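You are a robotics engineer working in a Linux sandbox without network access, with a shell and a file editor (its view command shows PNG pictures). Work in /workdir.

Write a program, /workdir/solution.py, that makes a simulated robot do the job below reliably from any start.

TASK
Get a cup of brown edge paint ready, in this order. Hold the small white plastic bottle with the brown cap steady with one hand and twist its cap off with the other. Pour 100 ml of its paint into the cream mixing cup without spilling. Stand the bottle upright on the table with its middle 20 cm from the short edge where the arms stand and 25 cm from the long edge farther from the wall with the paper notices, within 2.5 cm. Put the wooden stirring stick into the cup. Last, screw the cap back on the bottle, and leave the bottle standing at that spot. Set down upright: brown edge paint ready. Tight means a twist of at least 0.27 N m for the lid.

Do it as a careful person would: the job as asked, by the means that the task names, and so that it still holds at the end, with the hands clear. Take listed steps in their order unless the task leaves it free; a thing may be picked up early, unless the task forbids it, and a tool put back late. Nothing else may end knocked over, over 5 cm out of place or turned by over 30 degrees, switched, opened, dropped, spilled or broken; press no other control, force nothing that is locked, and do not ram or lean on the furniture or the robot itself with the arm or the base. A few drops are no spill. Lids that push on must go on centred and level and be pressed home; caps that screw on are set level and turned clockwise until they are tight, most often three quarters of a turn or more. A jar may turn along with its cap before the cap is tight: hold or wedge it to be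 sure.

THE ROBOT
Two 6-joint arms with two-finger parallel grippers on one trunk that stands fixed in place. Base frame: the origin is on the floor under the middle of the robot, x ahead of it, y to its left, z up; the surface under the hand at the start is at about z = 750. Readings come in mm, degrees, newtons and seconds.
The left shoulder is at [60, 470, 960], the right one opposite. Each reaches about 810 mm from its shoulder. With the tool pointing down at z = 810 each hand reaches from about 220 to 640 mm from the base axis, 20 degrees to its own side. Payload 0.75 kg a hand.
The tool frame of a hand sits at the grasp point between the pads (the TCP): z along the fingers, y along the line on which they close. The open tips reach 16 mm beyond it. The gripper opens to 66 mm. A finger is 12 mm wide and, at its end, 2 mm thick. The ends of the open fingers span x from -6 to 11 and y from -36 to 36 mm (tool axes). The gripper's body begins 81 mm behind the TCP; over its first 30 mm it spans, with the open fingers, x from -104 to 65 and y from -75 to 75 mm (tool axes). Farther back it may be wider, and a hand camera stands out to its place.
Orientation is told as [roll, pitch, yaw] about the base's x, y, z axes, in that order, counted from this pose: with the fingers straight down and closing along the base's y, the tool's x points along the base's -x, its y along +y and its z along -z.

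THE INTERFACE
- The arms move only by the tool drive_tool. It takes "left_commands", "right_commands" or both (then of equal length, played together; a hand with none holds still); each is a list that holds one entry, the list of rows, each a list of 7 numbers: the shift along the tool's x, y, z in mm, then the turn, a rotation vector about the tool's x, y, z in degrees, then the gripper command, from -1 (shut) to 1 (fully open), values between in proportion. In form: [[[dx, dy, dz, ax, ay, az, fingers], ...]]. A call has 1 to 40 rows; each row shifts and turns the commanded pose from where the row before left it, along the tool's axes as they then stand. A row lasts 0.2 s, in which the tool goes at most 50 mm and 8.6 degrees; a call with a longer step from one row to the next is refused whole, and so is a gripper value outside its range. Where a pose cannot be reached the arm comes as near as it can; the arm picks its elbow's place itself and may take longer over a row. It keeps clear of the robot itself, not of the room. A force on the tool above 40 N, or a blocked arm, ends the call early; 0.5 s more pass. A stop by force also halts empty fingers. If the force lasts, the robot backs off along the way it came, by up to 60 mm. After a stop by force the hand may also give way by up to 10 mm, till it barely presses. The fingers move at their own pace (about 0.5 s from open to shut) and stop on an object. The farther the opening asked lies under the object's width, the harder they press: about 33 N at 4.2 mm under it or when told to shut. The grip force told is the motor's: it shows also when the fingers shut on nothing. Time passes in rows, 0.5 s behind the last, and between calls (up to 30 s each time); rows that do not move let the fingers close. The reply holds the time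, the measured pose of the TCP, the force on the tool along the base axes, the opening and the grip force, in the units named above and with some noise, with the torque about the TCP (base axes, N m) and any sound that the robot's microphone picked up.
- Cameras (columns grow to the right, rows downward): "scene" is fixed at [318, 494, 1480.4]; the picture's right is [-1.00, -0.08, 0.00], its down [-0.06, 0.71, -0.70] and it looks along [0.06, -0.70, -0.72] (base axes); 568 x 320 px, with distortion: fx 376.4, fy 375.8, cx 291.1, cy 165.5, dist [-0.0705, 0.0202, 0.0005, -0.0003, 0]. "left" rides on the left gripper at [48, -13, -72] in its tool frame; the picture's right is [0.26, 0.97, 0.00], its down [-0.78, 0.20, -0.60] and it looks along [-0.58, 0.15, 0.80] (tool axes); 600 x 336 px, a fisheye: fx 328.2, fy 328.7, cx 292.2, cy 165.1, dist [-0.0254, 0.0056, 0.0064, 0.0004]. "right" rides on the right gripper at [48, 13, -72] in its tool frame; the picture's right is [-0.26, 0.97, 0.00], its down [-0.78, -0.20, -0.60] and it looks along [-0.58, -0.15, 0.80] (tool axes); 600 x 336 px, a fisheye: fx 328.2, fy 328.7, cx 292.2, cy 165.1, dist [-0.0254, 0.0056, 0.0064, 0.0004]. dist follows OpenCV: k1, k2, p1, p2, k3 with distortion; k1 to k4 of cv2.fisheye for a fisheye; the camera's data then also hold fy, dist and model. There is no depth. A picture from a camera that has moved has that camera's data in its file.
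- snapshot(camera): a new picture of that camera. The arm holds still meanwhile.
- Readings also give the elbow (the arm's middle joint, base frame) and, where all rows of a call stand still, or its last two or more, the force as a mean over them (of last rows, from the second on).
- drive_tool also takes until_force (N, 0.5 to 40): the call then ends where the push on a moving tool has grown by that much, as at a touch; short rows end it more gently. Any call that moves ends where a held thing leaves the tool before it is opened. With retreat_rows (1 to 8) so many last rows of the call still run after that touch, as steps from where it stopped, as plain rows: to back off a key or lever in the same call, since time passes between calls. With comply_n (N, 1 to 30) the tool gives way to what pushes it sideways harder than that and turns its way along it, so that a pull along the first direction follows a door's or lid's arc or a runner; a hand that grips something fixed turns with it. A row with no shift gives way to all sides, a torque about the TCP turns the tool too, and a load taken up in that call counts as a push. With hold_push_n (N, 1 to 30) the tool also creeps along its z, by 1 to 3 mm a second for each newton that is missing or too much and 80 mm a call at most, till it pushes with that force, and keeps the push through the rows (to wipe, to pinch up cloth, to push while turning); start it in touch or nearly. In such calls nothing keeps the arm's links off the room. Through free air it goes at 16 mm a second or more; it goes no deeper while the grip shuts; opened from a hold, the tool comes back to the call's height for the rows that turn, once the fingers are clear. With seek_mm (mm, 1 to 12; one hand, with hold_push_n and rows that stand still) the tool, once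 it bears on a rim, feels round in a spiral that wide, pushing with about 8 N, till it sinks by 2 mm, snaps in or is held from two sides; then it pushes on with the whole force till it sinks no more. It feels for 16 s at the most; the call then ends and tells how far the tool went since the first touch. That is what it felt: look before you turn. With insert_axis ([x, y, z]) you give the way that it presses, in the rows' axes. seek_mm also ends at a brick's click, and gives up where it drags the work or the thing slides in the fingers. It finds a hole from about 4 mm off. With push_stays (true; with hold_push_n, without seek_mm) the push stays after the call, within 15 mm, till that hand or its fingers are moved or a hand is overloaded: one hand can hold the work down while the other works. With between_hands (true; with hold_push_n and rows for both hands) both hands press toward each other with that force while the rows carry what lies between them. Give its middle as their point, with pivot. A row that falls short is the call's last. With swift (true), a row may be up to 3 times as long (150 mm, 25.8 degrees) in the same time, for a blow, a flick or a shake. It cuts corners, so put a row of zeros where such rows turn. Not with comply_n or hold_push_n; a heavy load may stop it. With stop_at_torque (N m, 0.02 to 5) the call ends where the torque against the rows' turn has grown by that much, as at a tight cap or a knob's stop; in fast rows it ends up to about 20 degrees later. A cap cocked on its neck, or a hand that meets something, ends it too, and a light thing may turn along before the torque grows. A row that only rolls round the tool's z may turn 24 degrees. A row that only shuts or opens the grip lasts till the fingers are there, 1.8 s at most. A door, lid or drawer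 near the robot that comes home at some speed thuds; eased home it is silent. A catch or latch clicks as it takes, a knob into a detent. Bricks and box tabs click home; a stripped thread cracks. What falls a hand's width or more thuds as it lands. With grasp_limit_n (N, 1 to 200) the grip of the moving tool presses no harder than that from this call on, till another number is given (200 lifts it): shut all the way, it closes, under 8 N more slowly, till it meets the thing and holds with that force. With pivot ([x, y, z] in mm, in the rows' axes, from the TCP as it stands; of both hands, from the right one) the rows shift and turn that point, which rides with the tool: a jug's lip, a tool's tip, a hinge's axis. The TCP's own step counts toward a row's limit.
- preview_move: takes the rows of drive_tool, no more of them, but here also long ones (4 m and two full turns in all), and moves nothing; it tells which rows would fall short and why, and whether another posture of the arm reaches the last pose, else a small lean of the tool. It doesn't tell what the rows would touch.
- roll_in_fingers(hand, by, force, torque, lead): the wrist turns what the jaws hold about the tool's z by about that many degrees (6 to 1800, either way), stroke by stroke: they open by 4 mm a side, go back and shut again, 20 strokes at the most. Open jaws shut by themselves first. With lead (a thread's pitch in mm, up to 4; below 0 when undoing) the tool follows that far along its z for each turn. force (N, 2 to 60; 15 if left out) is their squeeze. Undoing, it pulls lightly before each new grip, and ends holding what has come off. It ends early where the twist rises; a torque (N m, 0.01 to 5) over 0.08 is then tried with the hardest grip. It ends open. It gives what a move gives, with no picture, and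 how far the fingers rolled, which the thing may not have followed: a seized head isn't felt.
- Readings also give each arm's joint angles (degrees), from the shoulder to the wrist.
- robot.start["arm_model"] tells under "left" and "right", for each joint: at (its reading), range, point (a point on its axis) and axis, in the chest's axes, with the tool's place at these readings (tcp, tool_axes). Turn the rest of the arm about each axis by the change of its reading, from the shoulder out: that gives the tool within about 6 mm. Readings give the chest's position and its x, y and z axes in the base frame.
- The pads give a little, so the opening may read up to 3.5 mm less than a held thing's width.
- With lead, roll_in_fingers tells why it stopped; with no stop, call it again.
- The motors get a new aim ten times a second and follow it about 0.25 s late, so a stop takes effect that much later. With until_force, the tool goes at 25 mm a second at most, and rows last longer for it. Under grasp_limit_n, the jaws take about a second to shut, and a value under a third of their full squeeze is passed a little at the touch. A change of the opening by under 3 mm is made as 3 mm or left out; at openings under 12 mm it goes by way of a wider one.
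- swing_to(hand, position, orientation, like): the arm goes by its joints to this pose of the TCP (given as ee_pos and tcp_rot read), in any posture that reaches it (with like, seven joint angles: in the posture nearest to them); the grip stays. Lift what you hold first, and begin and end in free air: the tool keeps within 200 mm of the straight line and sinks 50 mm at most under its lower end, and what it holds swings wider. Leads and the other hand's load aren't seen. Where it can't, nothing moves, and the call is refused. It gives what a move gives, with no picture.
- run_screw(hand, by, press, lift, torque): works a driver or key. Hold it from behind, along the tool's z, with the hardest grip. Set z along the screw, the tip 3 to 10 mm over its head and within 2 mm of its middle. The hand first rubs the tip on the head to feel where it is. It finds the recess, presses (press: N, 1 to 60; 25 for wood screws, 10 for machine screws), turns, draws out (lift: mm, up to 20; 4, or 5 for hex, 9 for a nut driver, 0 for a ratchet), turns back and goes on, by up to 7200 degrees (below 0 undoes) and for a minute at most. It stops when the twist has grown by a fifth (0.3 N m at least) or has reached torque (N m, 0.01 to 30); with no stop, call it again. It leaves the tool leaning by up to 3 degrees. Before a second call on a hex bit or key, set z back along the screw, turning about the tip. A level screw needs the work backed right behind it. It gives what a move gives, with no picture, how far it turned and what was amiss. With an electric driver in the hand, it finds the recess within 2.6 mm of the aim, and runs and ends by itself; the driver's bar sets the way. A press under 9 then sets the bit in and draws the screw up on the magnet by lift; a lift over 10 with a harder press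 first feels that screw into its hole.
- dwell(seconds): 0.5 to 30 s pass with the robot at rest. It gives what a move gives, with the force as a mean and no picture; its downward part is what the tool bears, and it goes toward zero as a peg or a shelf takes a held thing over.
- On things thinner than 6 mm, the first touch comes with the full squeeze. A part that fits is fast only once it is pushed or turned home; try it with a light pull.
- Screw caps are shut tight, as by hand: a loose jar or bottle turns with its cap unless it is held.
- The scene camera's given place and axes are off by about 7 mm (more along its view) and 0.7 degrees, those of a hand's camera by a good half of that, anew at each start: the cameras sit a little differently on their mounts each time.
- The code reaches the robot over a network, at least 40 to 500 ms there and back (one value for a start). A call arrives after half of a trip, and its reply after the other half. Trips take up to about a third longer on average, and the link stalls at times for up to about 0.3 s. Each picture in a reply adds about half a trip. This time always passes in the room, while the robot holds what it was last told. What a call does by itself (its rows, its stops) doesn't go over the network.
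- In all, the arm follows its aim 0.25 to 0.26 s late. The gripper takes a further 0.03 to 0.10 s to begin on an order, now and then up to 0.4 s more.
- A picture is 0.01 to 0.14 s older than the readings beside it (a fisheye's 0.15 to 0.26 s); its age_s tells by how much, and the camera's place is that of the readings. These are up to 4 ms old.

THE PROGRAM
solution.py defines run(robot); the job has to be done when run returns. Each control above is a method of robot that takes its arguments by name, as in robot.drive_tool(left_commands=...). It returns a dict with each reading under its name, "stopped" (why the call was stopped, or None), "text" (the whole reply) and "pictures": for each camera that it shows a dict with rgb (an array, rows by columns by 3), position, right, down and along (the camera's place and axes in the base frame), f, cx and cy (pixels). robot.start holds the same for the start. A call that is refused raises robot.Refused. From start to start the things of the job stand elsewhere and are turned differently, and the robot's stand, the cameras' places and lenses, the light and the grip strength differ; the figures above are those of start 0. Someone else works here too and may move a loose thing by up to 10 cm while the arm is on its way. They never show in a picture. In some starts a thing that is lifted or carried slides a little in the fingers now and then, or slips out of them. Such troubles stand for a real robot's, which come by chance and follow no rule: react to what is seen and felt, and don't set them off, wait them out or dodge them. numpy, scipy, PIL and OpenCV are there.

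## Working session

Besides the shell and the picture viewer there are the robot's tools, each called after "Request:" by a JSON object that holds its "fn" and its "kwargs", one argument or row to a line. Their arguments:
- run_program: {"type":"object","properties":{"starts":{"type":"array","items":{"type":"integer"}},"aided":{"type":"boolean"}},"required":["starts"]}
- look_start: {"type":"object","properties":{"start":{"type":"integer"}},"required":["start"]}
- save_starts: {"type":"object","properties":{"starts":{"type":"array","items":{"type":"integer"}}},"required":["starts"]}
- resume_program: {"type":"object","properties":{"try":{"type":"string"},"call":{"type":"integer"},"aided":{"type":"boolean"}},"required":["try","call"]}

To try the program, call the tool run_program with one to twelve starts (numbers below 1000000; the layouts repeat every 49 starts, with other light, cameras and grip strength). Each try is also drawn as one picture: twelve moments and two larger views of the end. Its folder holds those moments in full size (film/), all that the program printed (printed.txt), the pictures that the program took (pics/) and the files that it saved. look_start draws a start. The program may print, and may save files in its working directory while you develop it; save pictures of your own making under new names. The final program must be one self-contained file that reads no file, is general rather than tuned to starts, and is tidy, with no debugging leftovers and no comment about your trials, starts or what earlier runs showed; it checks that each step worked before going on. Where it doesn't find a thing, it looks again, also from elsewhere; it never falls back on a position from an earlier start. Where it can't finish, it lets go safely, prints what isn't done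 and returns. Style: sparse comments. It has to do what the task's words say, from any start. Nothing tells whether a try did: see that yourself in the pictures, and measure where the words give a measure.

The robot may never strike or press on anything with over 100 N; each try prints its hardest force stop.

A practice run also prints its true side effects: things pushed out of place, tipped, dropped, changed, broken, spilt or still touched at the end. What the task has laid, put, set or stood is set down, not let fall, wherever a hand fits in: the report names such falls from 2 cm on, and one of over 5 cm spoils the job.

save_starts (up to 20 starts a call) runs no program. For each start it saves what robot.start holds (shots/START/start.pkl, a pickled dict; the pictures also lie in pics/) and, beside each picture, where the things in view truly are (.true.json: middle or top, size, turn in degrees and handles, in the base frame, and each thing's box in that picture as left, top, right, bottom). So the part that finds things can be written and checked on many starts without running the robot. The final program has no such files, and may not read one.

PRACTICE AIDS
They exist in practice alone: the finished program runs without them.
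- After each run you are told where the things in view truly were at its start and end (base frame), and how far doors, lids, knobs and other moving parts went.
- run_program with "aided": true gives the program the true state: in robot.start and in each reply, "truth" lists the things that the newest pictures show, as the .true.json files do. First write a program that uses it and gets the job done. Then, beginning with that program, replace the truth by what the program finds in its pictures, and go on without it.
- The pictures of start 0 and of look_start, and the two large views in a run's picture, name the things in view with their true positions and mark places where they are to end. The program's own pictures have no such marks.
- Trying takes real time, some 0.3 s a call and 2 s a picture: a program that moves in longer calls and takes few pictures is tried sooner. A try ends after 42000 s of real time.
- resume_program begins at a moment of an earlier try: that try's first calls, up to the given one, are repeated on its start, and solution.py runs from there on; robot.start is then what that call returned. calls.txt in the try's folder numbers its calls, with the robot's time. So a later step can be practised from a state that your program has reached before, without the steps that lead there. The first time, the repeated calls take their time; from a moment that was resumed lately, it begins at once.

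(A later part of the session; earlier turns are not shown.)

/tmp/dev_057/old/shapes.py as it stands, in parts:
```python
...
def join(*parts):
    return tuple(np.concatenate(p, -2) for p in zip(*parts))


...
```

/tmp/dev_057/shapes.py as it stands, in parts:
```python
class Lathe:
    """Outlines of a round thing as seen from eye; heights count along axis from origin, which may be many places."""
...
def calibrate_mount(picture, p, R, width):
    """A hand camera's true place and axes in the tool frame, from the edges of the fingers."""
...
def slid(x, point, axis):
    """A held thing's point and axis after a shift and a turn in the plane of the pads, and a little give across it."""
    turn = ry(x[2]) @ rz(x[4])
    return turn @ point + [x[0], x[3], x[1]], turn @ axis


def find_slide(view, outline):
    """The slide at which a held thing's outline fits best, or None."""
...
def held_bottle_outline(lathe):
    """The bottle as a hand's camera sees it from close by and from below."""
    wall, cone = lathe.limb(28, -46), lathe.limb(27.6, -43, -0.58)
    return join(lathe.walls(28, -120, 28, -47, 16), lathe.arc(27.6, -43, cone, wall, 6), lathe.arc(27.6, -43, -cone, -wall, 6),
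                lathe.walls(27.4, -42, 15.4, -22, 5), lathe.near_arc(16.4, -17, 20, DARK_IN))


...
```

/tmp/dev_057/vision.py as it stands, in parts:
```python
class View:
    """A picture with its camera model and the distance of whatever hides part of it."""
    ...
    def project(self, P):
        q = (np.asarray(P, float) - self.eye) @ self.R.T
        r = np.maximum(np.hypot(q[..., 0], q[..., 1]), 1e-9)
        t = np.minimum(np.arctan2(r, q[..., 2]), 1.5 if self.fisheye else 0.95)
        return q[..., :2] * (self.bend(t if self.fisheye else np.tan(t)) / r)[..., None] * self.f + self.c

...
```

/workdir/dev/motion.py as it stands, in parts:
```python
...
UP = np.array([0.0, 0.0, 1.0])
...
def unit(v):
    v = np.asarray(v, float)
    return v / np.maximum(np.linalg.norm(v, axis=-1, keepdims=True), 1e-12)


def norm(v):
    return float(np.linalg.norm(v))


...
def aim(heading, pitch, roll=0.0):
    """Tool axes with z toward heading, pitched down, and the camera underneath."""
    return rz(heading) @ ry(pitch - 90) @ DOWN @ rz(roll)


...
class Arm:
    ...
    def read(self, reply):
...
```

```bash
cd /workdir; sed -n 75,163p dev/vision.py; grep -h "bottle in hand" runs/061_*/notes.txt | cut -c1-160 | head -30
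```

```text
def grid(centre, half, step):
    axes = [np.arange(-(h // s), h // s + 1) * s for h, s in zip(half, np.broadcast_to(step, 3))]
    return np.asarray(centre, float) + np.stack(np.meshgrid(*axes), -1).reshape(-1, 3)


# An outline is (points, tangents, points just inside, kinds); a kind tells what the edge looks like.
DARK_IN, LIGHT_IN, ANY, DARK_LINE = range(4)


def join(*outlines):
    return tuple(np.concatenate(parts, -2) for parts in zip(*outlines))


def segment(a, b, inward, n, kind):
    P = np.linspace(a, b, n)
    return P, np.tile(unit(P[-1] - P[0]), (n, 1)), P + inward, np.full((n, 1), kind)


def contrast(profile, kinds):
    """How well each step of the colour profiles across an outline looks like its kind of edge."""
    profile = profile + 20
    grey = profile.mean(-1)
    level = grey.mean(1, keepdims=True)
    rise = (grey[:, 5:-1] - grey[:, 1:-5]) / level
    tint = profile / grey[..., None]
    tint = np.linalg.norm(tint[:, 5:-1] - tint[:, 1:-5], axis=-1)
    line = (grey[:, 3:-3] - (grey[:, 6:] + grey[:, :-6]) / 2) / level
    return 100 * np.choose(kinds, [rise, -rise, np.hypot(rise, 2.5 * tint), -line])


Fit = collections.namedtuple("Fit", "x met share spread")


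def fit(view, outline, x, sigma, reaches, centre=None, floor=3.0):
    """Fit outline(x) to the picture's edges. Gives x, the points that met an edge, their share and the covariance of x."""
    x = np.array(x, float)
    centre, sigma = x.copy() if centre is None else np.array(centre, float), np.asarray(sigma, float)
    for reach in reaches:
        P, T, inner, kinds = outline(x)
        uv = view.project(P)
        normal = unit(view.project(P + 0.1 * T) - uv)[:, ::-1] * [1, -1]
        normal *= np.where(((uv - view.project(inner)) * normal).sum(1) < 0, -1, 1)[:, None]
        steps = np.arange(-reach - 3, reach + 3.1, 0.5)
        strength = contrast(view.sample(uv[:, None] + normal[:, None] * steps[:, None]), kinds)
        steps = steps[3:-3]
        k = 3 + np.argmax((strength * np.exp(-0.5 * (steps / reach) ** 2))[:, 3:-3], 1)
        i = np.arange(len(k))
        for _ in range(2):
            k = k + (strength[i, k + 1] > strength[i, k]) - (strength[i, k - 1] > strength[i, k]).astype(int)
        a, b, c = strength[i, k - 1], strength[i, k], strength[i, k + 1]
        found = steps[k] + 0.25 * np.clip((c - a) / np.maximum(2 * b - a - c, 1e-6), -1, 1)
        seen = view.sees(P, uv) & view.sees(P, uv + normal * found[:, None])
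        valid = seen & (b > floor)
        J = np.stack([((view.project(outline(x + 0.02 * e)[0]) - uv) * normal).sum(1) / 0.02 for e in np.eye(len(x))], 1)
        step = np.zeros(len(x))
        for spread in np.geomspace(max(reach / 2, 0.7), max(reach / 6, 0.6), 6):
            w = 4 * valid * np.clip(b / (3 * floor), 0, 1) / (1 + ((found - J @ step) / spread) ** 2) ** 2
            step = np.linalg.solve(J.T * w @ J + np.diag(sigma**-2.0), J.T * w @ found + (centre - x) / sigma**2)
        x += step
    met = valid & (np.abs(found - J @ step) < 1.0)
    return Fit(x, met, met.sum() / (0.7 * seen.sum() + 0.3 * len(seen)), np.linalg.inv(J.T * (w / 9) @ J + np.diag(0.01 / sigma**2)))


def agreement(view, grain, P, T):
    """How nearly an outline runs along the picture's edges."""
    uv = view.project(P)
    u, v = np.moveaxis(unit(view.project(P + 0.3 * T) - uv), -1, 0)
    edges, seen = view.sample(uv, grain), view.sees(P, uv)
    agree = edges[..., 0] * (v * v - u * u) - edges[..., 1] * 2 * u * v
    return (agree * seen).sum(-1) / (0.5 * seen.sum(-1) + 0.5 * seen.shape[-1])


def search(view, outline, places, step, count):
    """The few places, well apart, at which the outline agrees best with the picture."""
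    uv = view.project(places)
    places = places[((uv > -60) & (uv < view.size + 60)).all(1)]
    if not len(places):
        return []
    pixels = step * view.f[0] / np.median(np.linalg.norm(places - view.eye, axis=1))
    grain, scores = view.grain(max(0.8, pixels / 2.5)), []
    for i in range(0, len(places), 2000):
        scores.append(agreement(view, grain, *outline(places[i:i + 2000])[:2]))
    scores, best = np.concatenate(scores), []
    while len(best) < count and scores.max() > 0.1:
        best.append(places[scores.argmax()])
        scores[np.linalg.norm(places - best[-1], axis=1) < 3.1 * step] = 0
    return best
#99 178s bottle in hand [-1.02  1.21 -0.44  0.3  -0.06] 0.75 [-70.21   0.15 -19.23]
#101 181s bottle in hand [-0.59  1.19 -0.42  0.12 -0.55] 0.72 [-70.21   0.15 -19.23]
#105 185s bottle in hand [-1.75  1.33  0.16  0.17 -0.69] 0.73 [-70.21   0.15 -19.23]
#109 188s bottle in hand [-1.82  1.73 -0.97  0.02 -0.71] 0.76 [-70.21   0.15 -19.23]
#173 234s bottle in hand [-1.    1.09 -0.06  0.24 -0.01] 0.77 [-70.21   0.15 -19.23]
#177 245s bottle in hand [-0.55  1.79 -1.61  0.01 -0.33] 0.7 [-70.21   0.15 -19.23]
#106 191s bottle in hand [-0.09 -0.15 -0.25  0.01  0.16] 0.85 [-70.89   0.24 -13.27]
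#108 194s bottle in hand [ 0.7  -0.14 -0.94 -0.02  0.31] 0.88 [-70.89   0.24 -13.27]
#111 198s bottle in hand [-0.4   0.12 -0.53  0.25  0.26] 0.91 [-70.89   0.24 -13.27]
#114 201s bottle in hand [-0.11 -0.11 -0.62  0.14  0.22] 0.81 [-70.89   0.24 -13.27]
#177 262s bottle in hand [ 0.15 -0.16 -0.47  0.04  0.26] 0.88 [-70.89   0.24 -13.27]
#183 278s bottle in hand [ 0.76 -0.31 -0.51 -0.05  0.4 ] 0.79 [-70.89   0.24 -13.27]
#252 388s bottle in hand [ 0.68 -0.78 -0.84 -0.19  0.  ] 0.72 [-70.52   0.61 -13.12]
#289 463s bottle in hand [-0.63 -0.8   1.88 -0.16  0.27] 0.79 [-70.52   0.61 -13.12]
#132 226s bottle in hand [-1.55  1.26 -0.49 -0.42  0.07] 0.81 [-70.51   0.61 -13.32]
#134 229s bottle in hand [-0.35  0.42  0.14 -0.5  -0.13] 0.76 [-70.51   0.61 -13.32]
#138 234s bottle in hand [-1.29  0.89 -0.02 -0.55 -0.23] 0.85 [-70.51   0.61 -13.32]
#142 237s bottle in hand [-0.77  0.75 -0.32 -0.6  -0.23] 0.8 [-70.51   0.61 -13.32]
#200 290s bottle in hand [-1.88  1.39 -0.38 -0.37  0.04] 0.8 [-70.51   0.61 -13.32]
#204 298s bottle in hand [-1.28  0.94 -0.03 -0.39 -0.01] 0.66 [-70.51   0.61 -13.32]
#276 408s bottle in hand [-1.03  0.53  0.03 -0.24  0.33] 0.74 [-69.84   0.43 -13.09]
#322 494s bottle in hand [-2.65  0.95  3.02 -0.04  0.18] 0.77 [-69.84   0.43 -13.09]
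#101 163s bottle in hand [ 0.55 -0.75 -0.29  0.75 -0.05] 0.83 [-70.45  -0.49 -18.91]
#103 166s bottle in hand [ 0.24 -0.51 -0.45  0.78 -0.39] 0.79 [-70.45  -0.49 -18.91]
#107 170s bottle in hand [-0.54 -0.32 -0.68  1.02 -0.06] 0.83 [-70.45  -0.49 -18.91]
#110 172s bottle in hand [-0.47 -0.35 -0.78  0.98  0.  ] 0.81 [-70.45  -0.49 -18.91]
#178 216s bottle in hand [ 0.19 -0.83 -0.01  0.7  -0.07] 0.79 [-70.45  -0.49 -18.91]
#182 224s bottle in hand [-0.14 -0.85  0.14  0.72 -0.09] 0.76 [-70.45  -0.49 -18.91]
```

```bash
cd /workdir; grep -n "def calibrate_mount" -A22 dev/shapes.py; cat > dev/q37.py <<'EOF'
import json,numpy as np,sys,glob,cv2
from PIL import Image
np.set_printoptions(precision=1,suppress=True,linewidth=200)
def note(*a): pass
exec(''.join(open(f'/workdir/dev/{n}.py').read() for n in ['motion','body','vision','shapes']))
def pic(d,n,cam='left'):
    f=glob.glob(f'{d}/pics/{int(n):03d}_{cam}.png')[-1]; j=json.load(open(f[:-3]+'json')); j['rgb']=np.array(Image.open(f).convert('RGB')); return j
def mount(d):
    j=pic(d,0); M=np.array([[.26,.97,0],[-.78,.2,-.6],[-.58,.15,.8]]); u,_,vt=np.linalg.svd(M); M=u@vt
    C=np.array([j['right'],j['down'],j['along']]); u,_,vt=np.linalg.svd(C.T@M); R=u@vt
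    return calibrate_mount(j,np.array(j['position'])-R@[48,-13,-72],R,66.1)
def own(d,n,cam):
    v=View(pic(d,n),'left'); v.eye,v.R=cam; return v
def nominal(pitch):
    R=aim(0,pitch); return (72*UP+2*withdrawn(R))@R,UP@R
def withdrawn(R): return -unit(R[:,2]*[1,1,0])
if __name__=='__main__':
    d=glob.glob('/workdir/runs/*'+sys.argv[1])[-1]; cam=mount(d); mouth,up=nominal(float(sys.argv[2])); ims=[]
    for n in sys.argv[3:]:
        v=own(d,n,cam); x=find_slide(v,lambda x:held_bottle_outline(Lathe(*slid(x,mouth,up),v.eye))); print(n,*find_slide.last,mouth)
        if x is not None and norm(x)>=5.5: mouth,up=slid(x,mouth,up)
        im=v.rgb[...,::-1].astype(np.uint8).copy()
        for m,c in((nominal(float(sys.argv[2])),(0,255,0)),((mouth,up),(0,0,255))):
            for p in v.project(held_bottle_outline(Lathe(*m,v.eye))[0]): cv2.circle(im,tuple(map(int,p)),1,c,-1)
        ims.append(im)
    while len(ims)%3: ims.append(ims[0]*0)
    cv2.imwrite('/workdir/view/a.png',np.vstack([np.hstack(ims[i:i+3]) for i in range(0,len(ims),3)]))
EOF
python dev/q37.py 064_start44120 14 168 170 174 178 257 263; python dev/q37.py 064_start44120 9 168 170 174 178 257 263
```

```text
111:def calibrate_mount(picture, p, R, width):
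112-    """A hand camera's true place and axes in the tool frame, from the edges of the fingers."""
113-    view = View(picture, None)
114-    P, T, inner, kinds = join(*[segment(np.add(a, [0, width / 2, 0]) * [1, s, 1], np.add(b, [0, width / 2, 0]) * [1, s, 1], 0, n, DARK_IN)
115-                                for s in (1, -1) for a, b, n in FINGER_EDGES])
116-    inner = np.sign(P * [0, 1, 0]) * (width / 2 + 3) + [3, 0, 0]
117-    P, T, inner = P @ R.T + p, T @ R.T, inner @ R.T + p
118-    uv = view.project(P)
119-    normal = unit(view.project(P + 0.1 * T) - uv)[:, ::-1] * [1, -1]
120-    normal *= 2 * np.sign(((uv - view.project(inner)) * normal).sum(1))[:, None]
121-    grey = cv2.GaussianBlur(np.log(view.rgb.mean(-1) + 15), (0, 0), 1.2)
122-    shifts = grid(0, [15] * 3, 1.25)
123-    shifts = shifts[np.linalg.norm(shifts, axis=1) < 16]
124-    uv = view.project(P - shifts[:, None])
125-    best = np.clip(view.sample(uv + normal, grey) - view.sample(uv - normal, grey), -0.1, 0.4).mean(1).argmax()
126-
127-    def outline(x):
128-        return (P - view.eye - x[:3]) @ rot(x[3:]) + view.eye, T, (inner - view.eye - x[:3]) @ rot(x[3:]) + view.eye, kinds
129-
130-    x = fit(view, outline, [*shifts[best], 0, 0, 0], [8, 8, 8, 0.5, 0.5, 0.5], (6, 4, 3, 3), np.zeros(6), 8.0).x
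131-    return (view.eye + x[:3] - p) @ R, view.R @ rot(-x[3:]) @ R
132-
133-
168 [-0.2  0.6  5.6  0.2 -0. ] 0.7244094488188977 [-69.4   0.  -19.4]
170 [ 13.4   8.6 -16.2   1.    2.4] 0.6716417910447762 [-71.2   0.2 -11.9]
174 [  1.5   1.7 -10.5  -0.1  -0.1] 0.6865671641791045 [-51.6  -1.8 -22.7]
178 [ 1.2 -0.3 -1.4  0.1  1.8] 0.6417910447761194 [-45.1  -1.8 -30.1]
257 [-0.6 -0.5  3.1 -0.4 -1.7] 0.603318250377074 [-45.1  -1.8 -30.1]
263 [ 0.5 -0.6 -8.3 -0.2  0.8] 0.6097560975609757 [-45.1  -1.8 -30.1]
168 [-0.1  0.5  0.6  0.2 -0. ] 0.7401574803149606 [-70.8   0.  -13.2]
170 [ 9.4  9.1 13.5 -0.5 -1.2] 0.6160458452722063 [-70.8   0.  -13.2]
174 [ 0.4 -0.4  0.5 -0.2  1.2] 0.5730659025787966 [-62.5   0.9  12.8]
178 [ -7.4 -10.2 -13.9   0.4   0.5] 0.6771653543307087 [-62.5   0.9  12.8]
257 [ 0.6 -0.6  1.   0.1  0.6] 0.7716535433070866 [-71.2   0.8 -12.8]
263 [ 1.6 -2.5  0.8 -0.1  0.4] 0.6118881118881119 [-71.2   0.8 -12.8]
```

View /workdir/view/a.png

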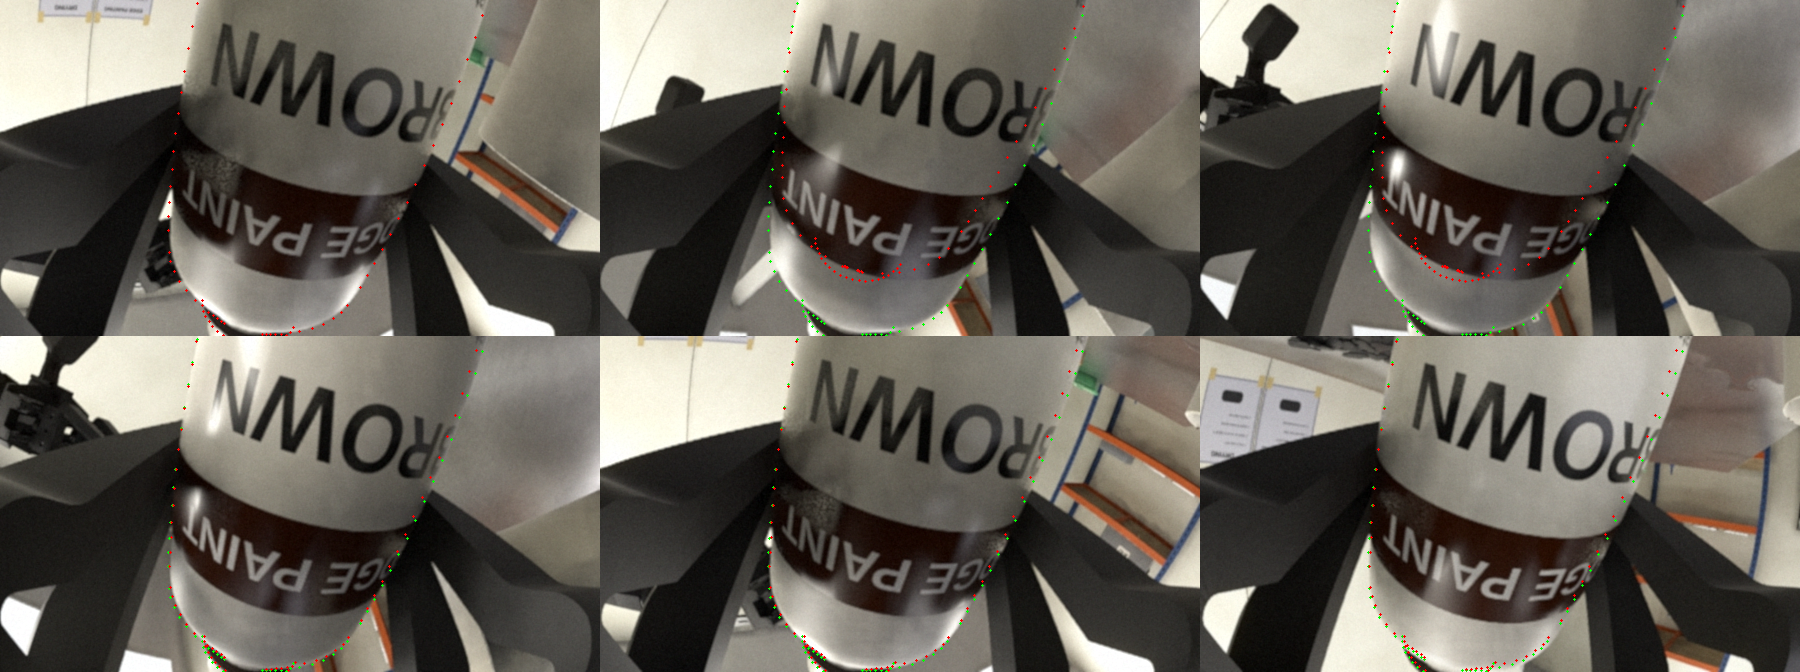

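```bash
cd /workdir; cmp solution.py dev/final_063.py.txt && echo same; grep -n "def " dev/shapes.py; cat dev/q37.py
```

```text
same
6:    def __init__(self, origin, axis, eye, sight=None):
15:    def spoke(self, angle):
18:    def limb(self, r, h, flare=0.0):
21:    def arc(self, r, h, first, last, n, kind=ANY):
27:    def near_arc(self, r, h, n, kind=ANY, share=1.0):
30:    def far_arc(self, r, h, n, kind=ANY):
33:    def walls(self, r0, h0, r1, h1, n, kind=ANY):
48:def cap_outline(lathe, h=0.0):
54:def ring_outline(lathe, fine):
61:def body_outline(lathe):
71:def bottle_outline(lathe, capped):
84:def cup_outline(lathe):
89:def stick_outline(x, z=TABLE + 3.5):
96:def corner_points(x):
101:def corner_outline(x):
111:def calibrate_mount(picture, p, R, width):
127:    def outline(x):
137:def find_round(view, outline, places, step, axis, check):
150:def is_brown(colour, white):
155:def find_bottle(view, places, step, capped, axis=UP):
156:    def check(lathe):
165:def find_cap(view, places, step):
166:    def check(lathe):
172:def find_cup(view, places, step):
173:    def check(lathe):
180:def slid(x, point, axis):
186:def find_slide(view, outline):
197:def held_bottle_outline(lathe):
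204:def held_cap_outline(lathe):
212:def find_held_cap(view):
218:    def scores(places, axis, sight=None):
244:def plan_view(view, centre, half, step, z):
251:def find_stick(view, centre, half, allowed):
273:def stick_shift(view, x, guess):
285:def find_handle(view, rim):
301:def line_scores(view, P, outward, signed=True):
313:def lines(x, y, z):
317:def hide_platform(view):
328:def find_corner(view, guess, reach, step, headings):
342:def cup_radius(level):
346:def millilitres(level):
351:def paint_level(view, rim, axis):
import json,numpy as np,sys,glob,cv2
from PIL import Image
np.set_printoptions(precision=1,suppress=True,linewidth=200)
def note(*a): pass
exec(''.join(open(f'/workdir/dev/{n}.py').read() for n in ['motion','body','vision','shapes']))
def pic(d,n,cam='left'):
    f=glob.glob(f'{d}/pics/{int(n):03d}_{cam}.png')[-1]; j=json.load(open(f[:-3]+'json')); j['rgb']=np.array(Image.open(f).convert('RGB')); return j
def mount(d):
    j=pic(d,0); M=np.array([[.26,.97,0],[-.78,.2,-.6],[-.58,.15,.8]]); u,_,vt=np.linalg.svd(M); M=u@vt
    C=np.array([j['right'],j['down'],j['along']]); u,_,vt=np.linalg.svd(C.T@M); R=u@vt
    return calibrate_mount(j,np.array(j['position'])-R@[48,-13,-72],R,66.1)
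def own(d,n,cam):
    v=View(pic(d,n),'left'); v.eye,v.R=cam; return v
def nominal(pitch):
    R=aim(0,pitch); return (72*UP+2*withdrawn(R))@R,UP@R
def withdrawn(R): return -unit(R[:,2]*[1,1,0])
if __name__=='__main__':
    d=glob.glob('/workdir/runs/*'+sys.argv[1])[-1]; cam=mount(d); mouth,up=nominal(float(sys.argv[2])); ims=[]
    for n in sys.argv[3:]:
        v=own(d,n,cam); x=find_slide(v,lambda x:held_bottle_outline(Lathe(*slid(x,mouth,up),v.eye))); print(n,*find_slide.last,mouth)
        if x is not None and norm(x)>=5.5: mouth,up=slid(x,mouth,up)
        im=v.rgb[...,::-1].astype(np.uint8).copy()
        for m,c in((nominal(float(sys.argv[2])),(0,255,0)),((mouth,up),(0,0,255))):
            for p in v.project(held_bottle_outline(Lathe(*m,v.eye))[0]): cv2.circle(im,tuple(map(int,p)),1,c,-1)
        ims.append(im)
    while len(ims)%3: ims.append(ims[0]*0)
    cv2.imwrite('/workdir/view/a.png',np.vstack([np.hstack(ims[i:i+3]) for i in range(0,len(ims),3)]))
```

```bash
cd /workdir; grep -n "bottle_slid\|find_slide\|held_bottle_outline" dev/*.py | grep -v "^dev/q"
```

```text
dev/job.py:137:    def bottle_slid(self):
dev/job.py:142:        x = find_slide(view, lambda x: held_bottle_outline(Lathe(*slid(x, arm.mouth, arm.up), view.eye)))
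dev/job.py:143:        note("bottle in hand", *find_slide.last, arm.mouth)  #D
dev/mock.py:31:    def bottle_slid(s): return False
dev/shapes.py:186:def find_slide(view, outline):
dev/shapes.py:193:    find_slide.last = best.x, best.share  #D
dev/shapes.py:197:def held_bottle_outline(lathe):
dev/steps.py:166:            self.bottle_slid()
dev/steps.py:431:                self.bottle_slid()
dev/steps.py:447:            if self.bottle_slid():
dev/steps.py:501:        self.bottle_slid()
```

```bash
cd /workdir; sed -n 1,245p dev/shapes.py; sed -n 110,200p dev/job.py
```

```text
class Lathe:
    """Outlines of a round thing as seen from eye; heights count along axis from origin, which may be many places."""

    def __init__(self, origin, axis, eye, sight=None):
        self.origin, self.axis = np.asarray(origin, float)[..., None, :], np.asarray(axis, float)
        self.high = (eye - self.origin) @ self.axis
        flat = eye - self.origin - self.high[..., None] * self.axis
        self.off = np.maximum(np.linalg.norm(flat, axis=-1), 1e-6)
        self.near = flat / self.off[..., None]
        self.side = np.cross(self.axis, self.near)
        self.sight = sight or (np.median(self.high), np.median(self.off))

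    def spoke(self, angle):
        return np.cos(angle)[..., None] * self.near + np.sin(angle)[..., None] * self.side

    def limb(self, r, h, flare=0.0):
        return np.arccos(np.clip((r + flare * (self.high - h)) / self.off, -0.995, 0.995))

    def arc(self, r, h, first, last, n, kind=ANY):
        angle = first + (last - first) * (np.arange(n) + 0.5) / n
        middle, spoke = self.origin + h * self.axis, self.spoke(angle)
        P = middle + r * spoke
        return P, self.spoke(angle + np.pi / 2), P - 0.05 * r * spoke, np.full((*P.shape[:-1], 1), kind)

    def near_arc(self, r, h, n, kind=ANY, share=1.0):
        return self.arc(r, h, -share * self.limb(r, h), share * self.limb(r, h), n, kind)

    def far_arc(self, r, h, n, kind=ANY):
        return self.arc(r, h, self.limb(r, h), 2 * np.pi - self.limb(r, h), n, kind)

    def walls(self, r0, h0, r1, h1, n, kind=ANY):
        flare = (r1 - r0) / (h1 - h0)
        spoke = self.spoke(self.limb(r0, h0, flare) * np.repeat([1, -1], n))
        t = np.tile((np.arange(n) + 0.5) / n, 2)[:, None]
        middle = self.origin + (h0 + t * (h1 - h0)) * self.axis
        P = middle + (r0 + t * (r1 - r0)) * spoke
        return P, self.axis + flare * spoke, middle, np.full((*P.shape[:-1], 1), kind)


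# The bottle's heights count from its mouth, the cup's from its rim, the cap's from its middle.
TABLE, BOTTLE, CUP = 750.0, 148.0, 90.0
PLATFORM = np.array([[-200.0, -620, 767], [172, 620, 833]])
CAP_SEAT, CUP_FLOOR = -5.0, 2.5


def cap_outline(lathe, h=0.0):
    if lathe.sight[0] < h + 8:
        return join(lathe.walls(16.5, h - 7, 16.5, h + 5, 6), lathe.near_arc(16.0, h + 8, 14))
    return join(lathe.far_arc(16.1, h + 7.8, 26), lathe.walls(16.5, h - 8, 16.5, h + 6, 4))


def ring_outline(lathe, fine):
    if not fine:
        return lathe.near_arc(15.8, -17.6, 16, DARK_LINE, 0.9)
    up = 1 if lathe.sight[0] > -17.6 else -1
    return join(lathe.near_arc(16.4, -17.6 - 0.6 * up, 24, DARK_IN), lathe.near_arc(14.0, -17.6 + 0.9 * up, 24, LIGHT_IN, 0.9))


def body_outline(lathe):
    parts = [lathe.walls(28, -146, 28, -47, 12), lathe.walls(27.4, -42, 15.4, -22, 5)]
    if lathe.sight[0] > 30 + lathe.sight[1]:
        parts[1] = lathe.arc(27.6, -44, lathe.limb(28, -44), lathe.limb(28, -44) + 0.7, 5)
        parts.append(lathe.arc(27.6, -44, -lathe.limb(28, -44), -lathe.limb(28, -44) - 0.7, 5))
    if lathe.sight[0] > -100:
        parts.append(lathe.near_arc(27.5, -148, 8))
    return join(*parts)


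def bottle_outline(lathe, capped):
    high, off = lathe.sight
    close = math.hypot(high, off) < 170
    if capped:
        edge = lathe.near_arc(16.4, -18.2, 14, DARK_IN, 0.9)
        return join(cap_outline(lathe, CAP_SEAT), edge, body_outline(lathe))
    if high > 0.3 * off:
        neck = join(lathe.near_arc(13.0, 0, 16, DARK_IN), lathe.far_arc(13.7, 0, 12), lathe.walls(14, -15, 14, -1, 3))
    else:
        neck = join(lathe.walls(14, -15, 14, -1, 5), lathe.near_arc(14, 0, 10))
    return join(ring_outline(lathe, close and abs(high) > 0.4 * off), neck, body_outline(lathe))


def cup_outline(lathe):
    return join(lathe.far_arc(35.0, 0, 30), lathe.near_arc(33.5, 0, 20, DARK_IN, 0.9),
                lathe.walls(28, -90, 35, 0, 10), lathe.near_arc(28, -90, 12))


def stick_outline(x, z=TABLE + 3.5):
    along, side = rz(x[2])[:, 0], rz(x[2])[:, 1]
    middle = np.array([x[0], x[1], z])
    return join(*[segment(middle + s * 7 * side - 66 * along, middle + s * 7 * side + 66 * along, -s * side, 16, ANY) for s in (1, -1)],
                *[segment(middle + s * 75 * along - 3 * side, middle + s * 75 * along + 3 * side, -s * along, 4, ANY) for s in (1, -1)])


def corner_points(x):
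    """The table's corner, and a point on its long and on its short edge."""
    return np.array([x[0], x[1], TABLE]) + [0 * UP, 220 * rz(x[2])[:, 0], -220 * rz(x[3])[:, 1]]


def corner_outline(x):
    corner, *ends = corner_points(x)
    return join(*[segment(corner + (end - corner) / 22, end, unit(other - corner), 40, LIGHT_IN) for end, other in (ends, ends[::-1])])


FINGER_EDGES = (((6.5, 0.2, 16.4), (-0.4, 0.2, 16.5), 8), ((-2.5, 0.47, 13.9), (-19.84, 5.18, -35), 20),
                ((8.77, 3.31, 14), (15.65, 17.78, -20), 20))
FINGER = np.array([(-2, 0, 17), (8, 0, 17), (9, 4, 17), (-21, 4.5, -35), (17, 19, -20), (22, 30, -50), (-30, 30, -55), (-30, 7, -55)])


def calibrate_mount(picture, p, R, width):
    """A hand camera's true place and axes in the tool frame, from the edges of the fingers."""
    view = View(picture, None)
    P, T, inner, kinds = join(*[segment(np.add(a, [0, width / 2, 0]) * [1, s, 1], np.add(b, [0, width / 2, 0]) * [1, s, 1], 0, n, DARK_IN)
                                for s in (1, -1) for a, b, n in FINGER_EDGES])
    inner = np.sign(P * [0, 1, 0]) * (width / 2 + 3) + [3, 0, 0]
    P, T, inner = P @ R.T + p, T @ R.T, inner @ R.T + p
    uv = view.project(P)
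    normal = unit(view.project(P + 0.1 * T) - uv)[:, ::-1] * [1, -1]
    normal *= 2 * np.sign(((uv - view.project(inner)) * normal).sum(1))[:, None]
    grey = cv2.GaussianBlur(np.log(view.rgb.mean(-1) + 15), (0, 0), 1.2)
    shifts = grid(0, [15] * 3, 1.25)
    shifts = shifts[np.linalg.norm(shifts, axis=1) < 16]
    uv = view.project(P - shifts[:, None])
    best = np.clip(view.sample(uv + normal, grey) - view.sample(uv - normal, grey), -0.1, 0.4).mean(1).argmax()

    def outline(x):
        return (P - view.eye - x[:3]) @ rot(x[3:]) + view.eye, T, (inner - view.eye - x[:3]) @ rot(x[3:]) + view.eye, kinds

    x = fit(view, outline, [*shifts[best], 0, 0, 0], [8, 8, 8, 0.5, 0.5, 0.5], (6, 4, 3, 3), np.zeros(6), 8.0).x
    return (view.eye + x[:3] - p) @ R, view.R @ rot(-x[3:]) @ R


Sighting = collections.namedtuple("Sighting", "place axis share spread")


def find_round(view, outline, places, step, axis, check):
    """Where a round thing's outline fits best, or None."""
    best = None
    sigma = [20, 20, np.ptp(places[:, 2]) / 2 + (4.0 if view.fisheye else 0.3), *[2.5 if view.fisheye else 0.5] * 2]
    for place in search(view, lambda P: outline(Lathe(P, axis, view.eye)), places, step, 5):
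        pixels, sight = step * view.f[0] / norm(place - view.eye), Lathe(place, axis, view.eye).sight
        x, _, share, spread = fit(view, lambda x: outline(Lathe(x[:3], lean(axis, x[3:]), view.eye, sight)), [*place, 0, 0],
                                  sigma, (max(3, round(1.5 * pixels)), 3, 2, 2))
        if share > (best.share if best else 0.5) and check(Lathe(x[:3], lean(axis, x[3:]), view.eye)):
            best = Sighting(x[:3], lean(axis, x[3:]), share, spread)
    return best


def is_brown(colour, white):
    r, g, b = colour / white
    return bool(g < 0.7 and r > max(1.05 * g, g + 0.022, 0.96 * b) and g > 0.8 * b)


def find_bottle(view, places, step, capped, axis=UP):
    def check(lathe):
        white = view.colour(lathe.arc(23, -35, -1, 1, 9)[0])
        if capped:
            return any(is_brown(view.colour(lathe.arc(r, CAP_SEAT + h, -1, 1, 9)[0]), white) for r, h in ((16.5, 2), (10, 8)))
        return not view.colour(lathe.near_arc(15.8, -17.6, 9, share=0.7)[0]).mean() > 0.93 * white.mean()

    return find_round(view, lambda lathe: bottle_outline(lathe, capped), places, step, axis, check)


def find_cap(view, places, step):
    def check(lathe):
        return is_brown(view.colour(lathe.arc(9, 8, 0, 6, 9)[0]), view.colour(lathe.arc(45, -8, 0, 6, 15)[0]))

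    return find_round(view, lambda lathe: join(cap_outline(lathe), lathe.near_arc(16.4, -8, 18, DARK_IN)), places, step, UP, check)


def find_cup(view, places, step):
    def check(lathe):
        wall = view.colour(lathe.far_arc(32, -10, 12)[0])
        return bool(wall.mean() > 0.3 * np.percentile(view.rgb, 95) and wall.max() < 1.6 * wall.min())

    return find_round(view, cup_outline, places, step, UP, check)


def slid(x, point, axis):
    """A held thing's point and axis after a shift and a turn in the plane of the pads, and a little give across it."""
    turn = ry(x[2]) @ rz(x[4])
    return turn @ point + [x[0], x[3], x[1]], turn @ axis


def find_slide(view, outline):
    """The slide at which a held thing's outline fits best, or None."""
    grain, fits = view.grain(2.5), []
    for turn in (-12, -6, 0, 6, 12):
        starts = sorted(itertools.product(range(-8, 25, 3), range(-15, 16, 3), [turn], [0], [0]), key=lambda x: -agreement(view, grain, *outline(x)[:2]))
        fits += [fit(view, outline, x, [6, 6, 4, 1, 2], (8, 5, 3, 2)) for x in (*starts[:3], [0, 0, turn / 2, 0, 0])]
    best = max(fits, key=lambda found: found.share - 0.005 * norm(found.x) + 0.01 * min(found.x[0], 0))
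    find_slide.last = best.x, best.share  #D
    return best.x if best.share > 0.55 else None


def held_bottle_outline(lathe):
    """The bottle as a hand's camera sees it from close by and from below."""
    wall, cone = lathe.limb(28, -46), lathe.limb(27.6, -43, -0.58)
    return join(lathe.walls(28, -120, 28, -47, 16), lathe.arc(27.6, -43, cone, wall, 6), lathe.arc(27.6, -43, -cone, -wall, 6),
                lathe.walls(27.4, -42, 15.4, -22, 5), lathe.near_arc(16.4, -17, 20, DARK_IN))


def held_cap_outline(lathe):
    """Twenty points of the line between the cap's top and wall, then its silhouette."""
    if lathe.sight[1] < 18:
        return lathe.arc(16.1, 7.8, -np.pi, 3 * np.pi, 40)
    return join(lathe.near_arc(16.2, 7.45, 20, DARK_LINE, 0.8), lathe.far_arc(16.1, 7.8, 30), lathe.walls(16.5, -8, 16.5, 7, 2),
                lathe.near_arc(16.4, -8, 20, DARK_IN, 0.9))


def find_held_cap(view):
    """The cap as a hand's camera sees it between the fingers, in the tool frame, or None."""
    red = cv2.GaussianBlur(np.log((view.rgb[..., 0] + 12) / (view.rgb[..., 1:].mean(-1) + 12)), (0, 0), 1.5)
    red = np.clip((red - np.median(red)) / 0.12, 0, 1)
    grain, fine = view.grain(1.5), view.grain(0.8)

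    def scores(places, axis, sight=None):
        lathe = Lathe(places, axis, view.eye, sight)
        P, T = held_cap_outline(lathe)[:2]
        # The ribs of the wall end where the smooth top begins.
        wall, top = [np.concatenate([lathe.arc(16.4, h, -0.8, 0.8, 24)[0] for h in heights], -2) for heights in ((3, 6), (9.5, 12))]
        ribs = agreement(view, fine, wall, axis) - agreement(view, fine, top, axis)
        uv = view.project(P[..., 20:, :])
        normal = unit(view.project((P + 0.1 * T)[..., 20:, :]) - uv)[..., ::-1] * [1, -1]
        normal *= np.sign(((view.project(places)[..., None, :] - uv) * normal).sum(-1, keepdims=True))
        step = np.mean([view.sample(uv + t * normal, red) - view.sample(uv - t * normal, red) for t in (2.5, 6)], (0, -1))
        return step + agreement(view, grain, P, T) + ribs

    places, starts, best = grid([0, 0, 7], [12, 0, 10], 1.0), [], None
    for turn in range(-54, 46, 3):
        score = scores(places, ry(turn) @ -UP)
        starts.append((score.max(), *places[score.argmax()], turn, 0))
    for _, *x in sorted(starts)[-4:]:
        sight = Lathe(x[:3], ry(x[3]) @ -UP, view.eye).sight
        x, _, share, spread = fit(view, lambda x: held_cap_outline(Lathe(x[:3], ry(x[3]) @ rx(x[4]) @ -UP, view.eye, sight)), x, [2, 1, 2, 3, 1.5], (3, 2))
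        score = scores(x[:3], ry(x[3]) @ rx(x[4]) @ -UP, sight)
        if not best or score > best[0]:
            best = score, Sighting(x[:3], ry(x[3]) @ -UP, share, spread)
    find_held_cap.score = best[0]  #D
    return best[1] if best[0] > 0.6 else None


def plan_view(view, centre, half, step, z):
    """The picture laid flat at height z, with rows along y and columns along x, and which of it is in sight."""
        if name == "bottle":
            self.mouth = np.r_[self.known["bottle"], self.HEIGHT["bottle"]]
        return found._replace(place=view.eye + turn @ ray, axis=turn @ found.axis)

    def learn_corner(self, view, found):
        rays = corner_points(found.x) - view.eye

        def misfit(eye, turn, table):
            turned = rays @ turn.T
            corner, long, short = eye + turned * (TABLE - eye[2]) / turned[:, 2:]
            return np.r_[corner[:2] - table[:2], bearing(long - corner) - table[2], bearing(short - corner) + 90 - table[2]]

        self.learn(view, "table", misfit, found.spread + np.diag([*[0.8 + 0.003 * norm(rays[0])] * 2, 0.3, 0.3]) ** 2)

    def own_view(self, arm):
        """A new picture of the hand's camera, in the tool frame."""
        view = View(self.robot.snapshot(camera=arm.name)["pictures"][arm.name], arm.name)
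        view.eye, view.R = arm.camera
        return view

    def field(self, arm):
        """What the hand's camera has in sight, in the tool frame."""
        view = View(self.robot.start["pictures"][arm.name], arm.name)
        view.eye, view.R = arm.camera
        hide_hand(view, arm, np.zeros(3), np.eye(3))
        return view

    def bottle_slid(self):
        """Measure how the bottle lies in the left hand, and tell whether that has changed."""
        arm, view = self.left, self.own_view(self.left)
        if arm.width < 40:
            raise Stuck("the bottle has slipped out of the hand")
        x = find_slide(view, lambda x: held_bottle_outline(Lathe(*slid(x, arm.mouth, arm.up), view.eye)))
        note("bottle in hand", *find_slide.last, arm.mouth)  #D
        if x is None or norm(x) < 5.5:
            return False
        arm.mouth, arm.up = slid(x, arm.mouth, arm.up)
        arm.load = bottle_balls(arm.mouth, arm.up)
        return True

    def peer(self, arm, poses, points, unlike=()):
        """Look from the one of those poses that shows most of the points and is turned well away from those in unlike."""
        field, other, choices = self.field(arm), arm.other.balls(), []
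        if self.mouth is not None:
            other = np.vstack([other, bottle_balls(self.mouth, UP)])
        for p, R in poses:
            seen = field.sees((points - p) @ R) & in_sight(p + R @ field.eye, points, other)
            likeness = sum(max(0, np.trace(R.T @ used) - 1) for used in unlike)
            choices.append((80 - 80 * seen.mean() + 25 * likeness, [(p, R)], None))
        self.travel(arm, self.plan(arm, choices, "look", need=25, want=50)[0][0])
        return self.look(arm.name)

    def scan(self, shows, arm):
        """Whether shows(view) holds for the scene camera, or else for the hand's camera at one place or another."""
        if shows(self.look("scene")):
            return True
        found = False
        for place in ((420, -60), (350, 80), (560, 60), (560, -140), (340, -200)):
            with contextlib.suppress(Stuck):
                target = np.array([*place, TABLE + 50])
                poses = self.viewpoints(arm, target, (300, 360), (60, 75), range(0, 360, 30))
                found = found or bool(shows(self.peer(arm, poses, grid(target, [120, 120, 0], 40))))
        self.park(arm)
        return found

    def places(self, view, name, near, reach):
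        """Where in the arms' common field the thing's top may seem to be, given how little is known of a hand camera's tilt."""
        tilt = math.sqrt(np.diag(self.known.P)[self.known.part[view.camera]][4])
        places = grid([*near[:2], self.HEIGHT[name]], [reach, reach, 12 * tilt * view.fisheye], [5, 5, 8])
        away = lambda point: np.linalg.norm((places - point)[:, :2], axis=1)
        good = np.maximum(away(self.left.shoulder), away(self.right.shoulder)) < self.WORK_SPAN
        return places[good & (away(self.mistaken[name]) > 45) if name in self.mistaken else good]

    def spot_bottle(self, view, near=(475, -30), reach=340):
        found = find_bottle(view, self.places(view, "bottle", near, reach), 5, self.capped)
        return found and self.learn_round(view, "bottle", found)

    def spot_cup(self, view, near=(475, -30), reach=340, share=0.5):
        places = self.places(view, "cup", near, reach)
        if "bottle" not in (self.left.holds, self.right.holds):
            view.hide_balls(bottle_balls(self.mouth, UP))
            places = places[np.linalg.norm((places - self.mouth)[:, :2], axis=1) > 58]
        found = find_cup(view, places, 5)
        return found and found.share > share and self.learn_round(view, "cup", found)

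    def hide_things(self, view):
        view.hide_balls(bottle_balls(self.mouth, UP))
        view.hide_balls(chain(self.cup - 15 * UP, self.cup - 65 * UP, [36, 33, 30]))

    def spot_stick(self, view, near=(450, -30), reach=380):
        self.hide_things(view)
```

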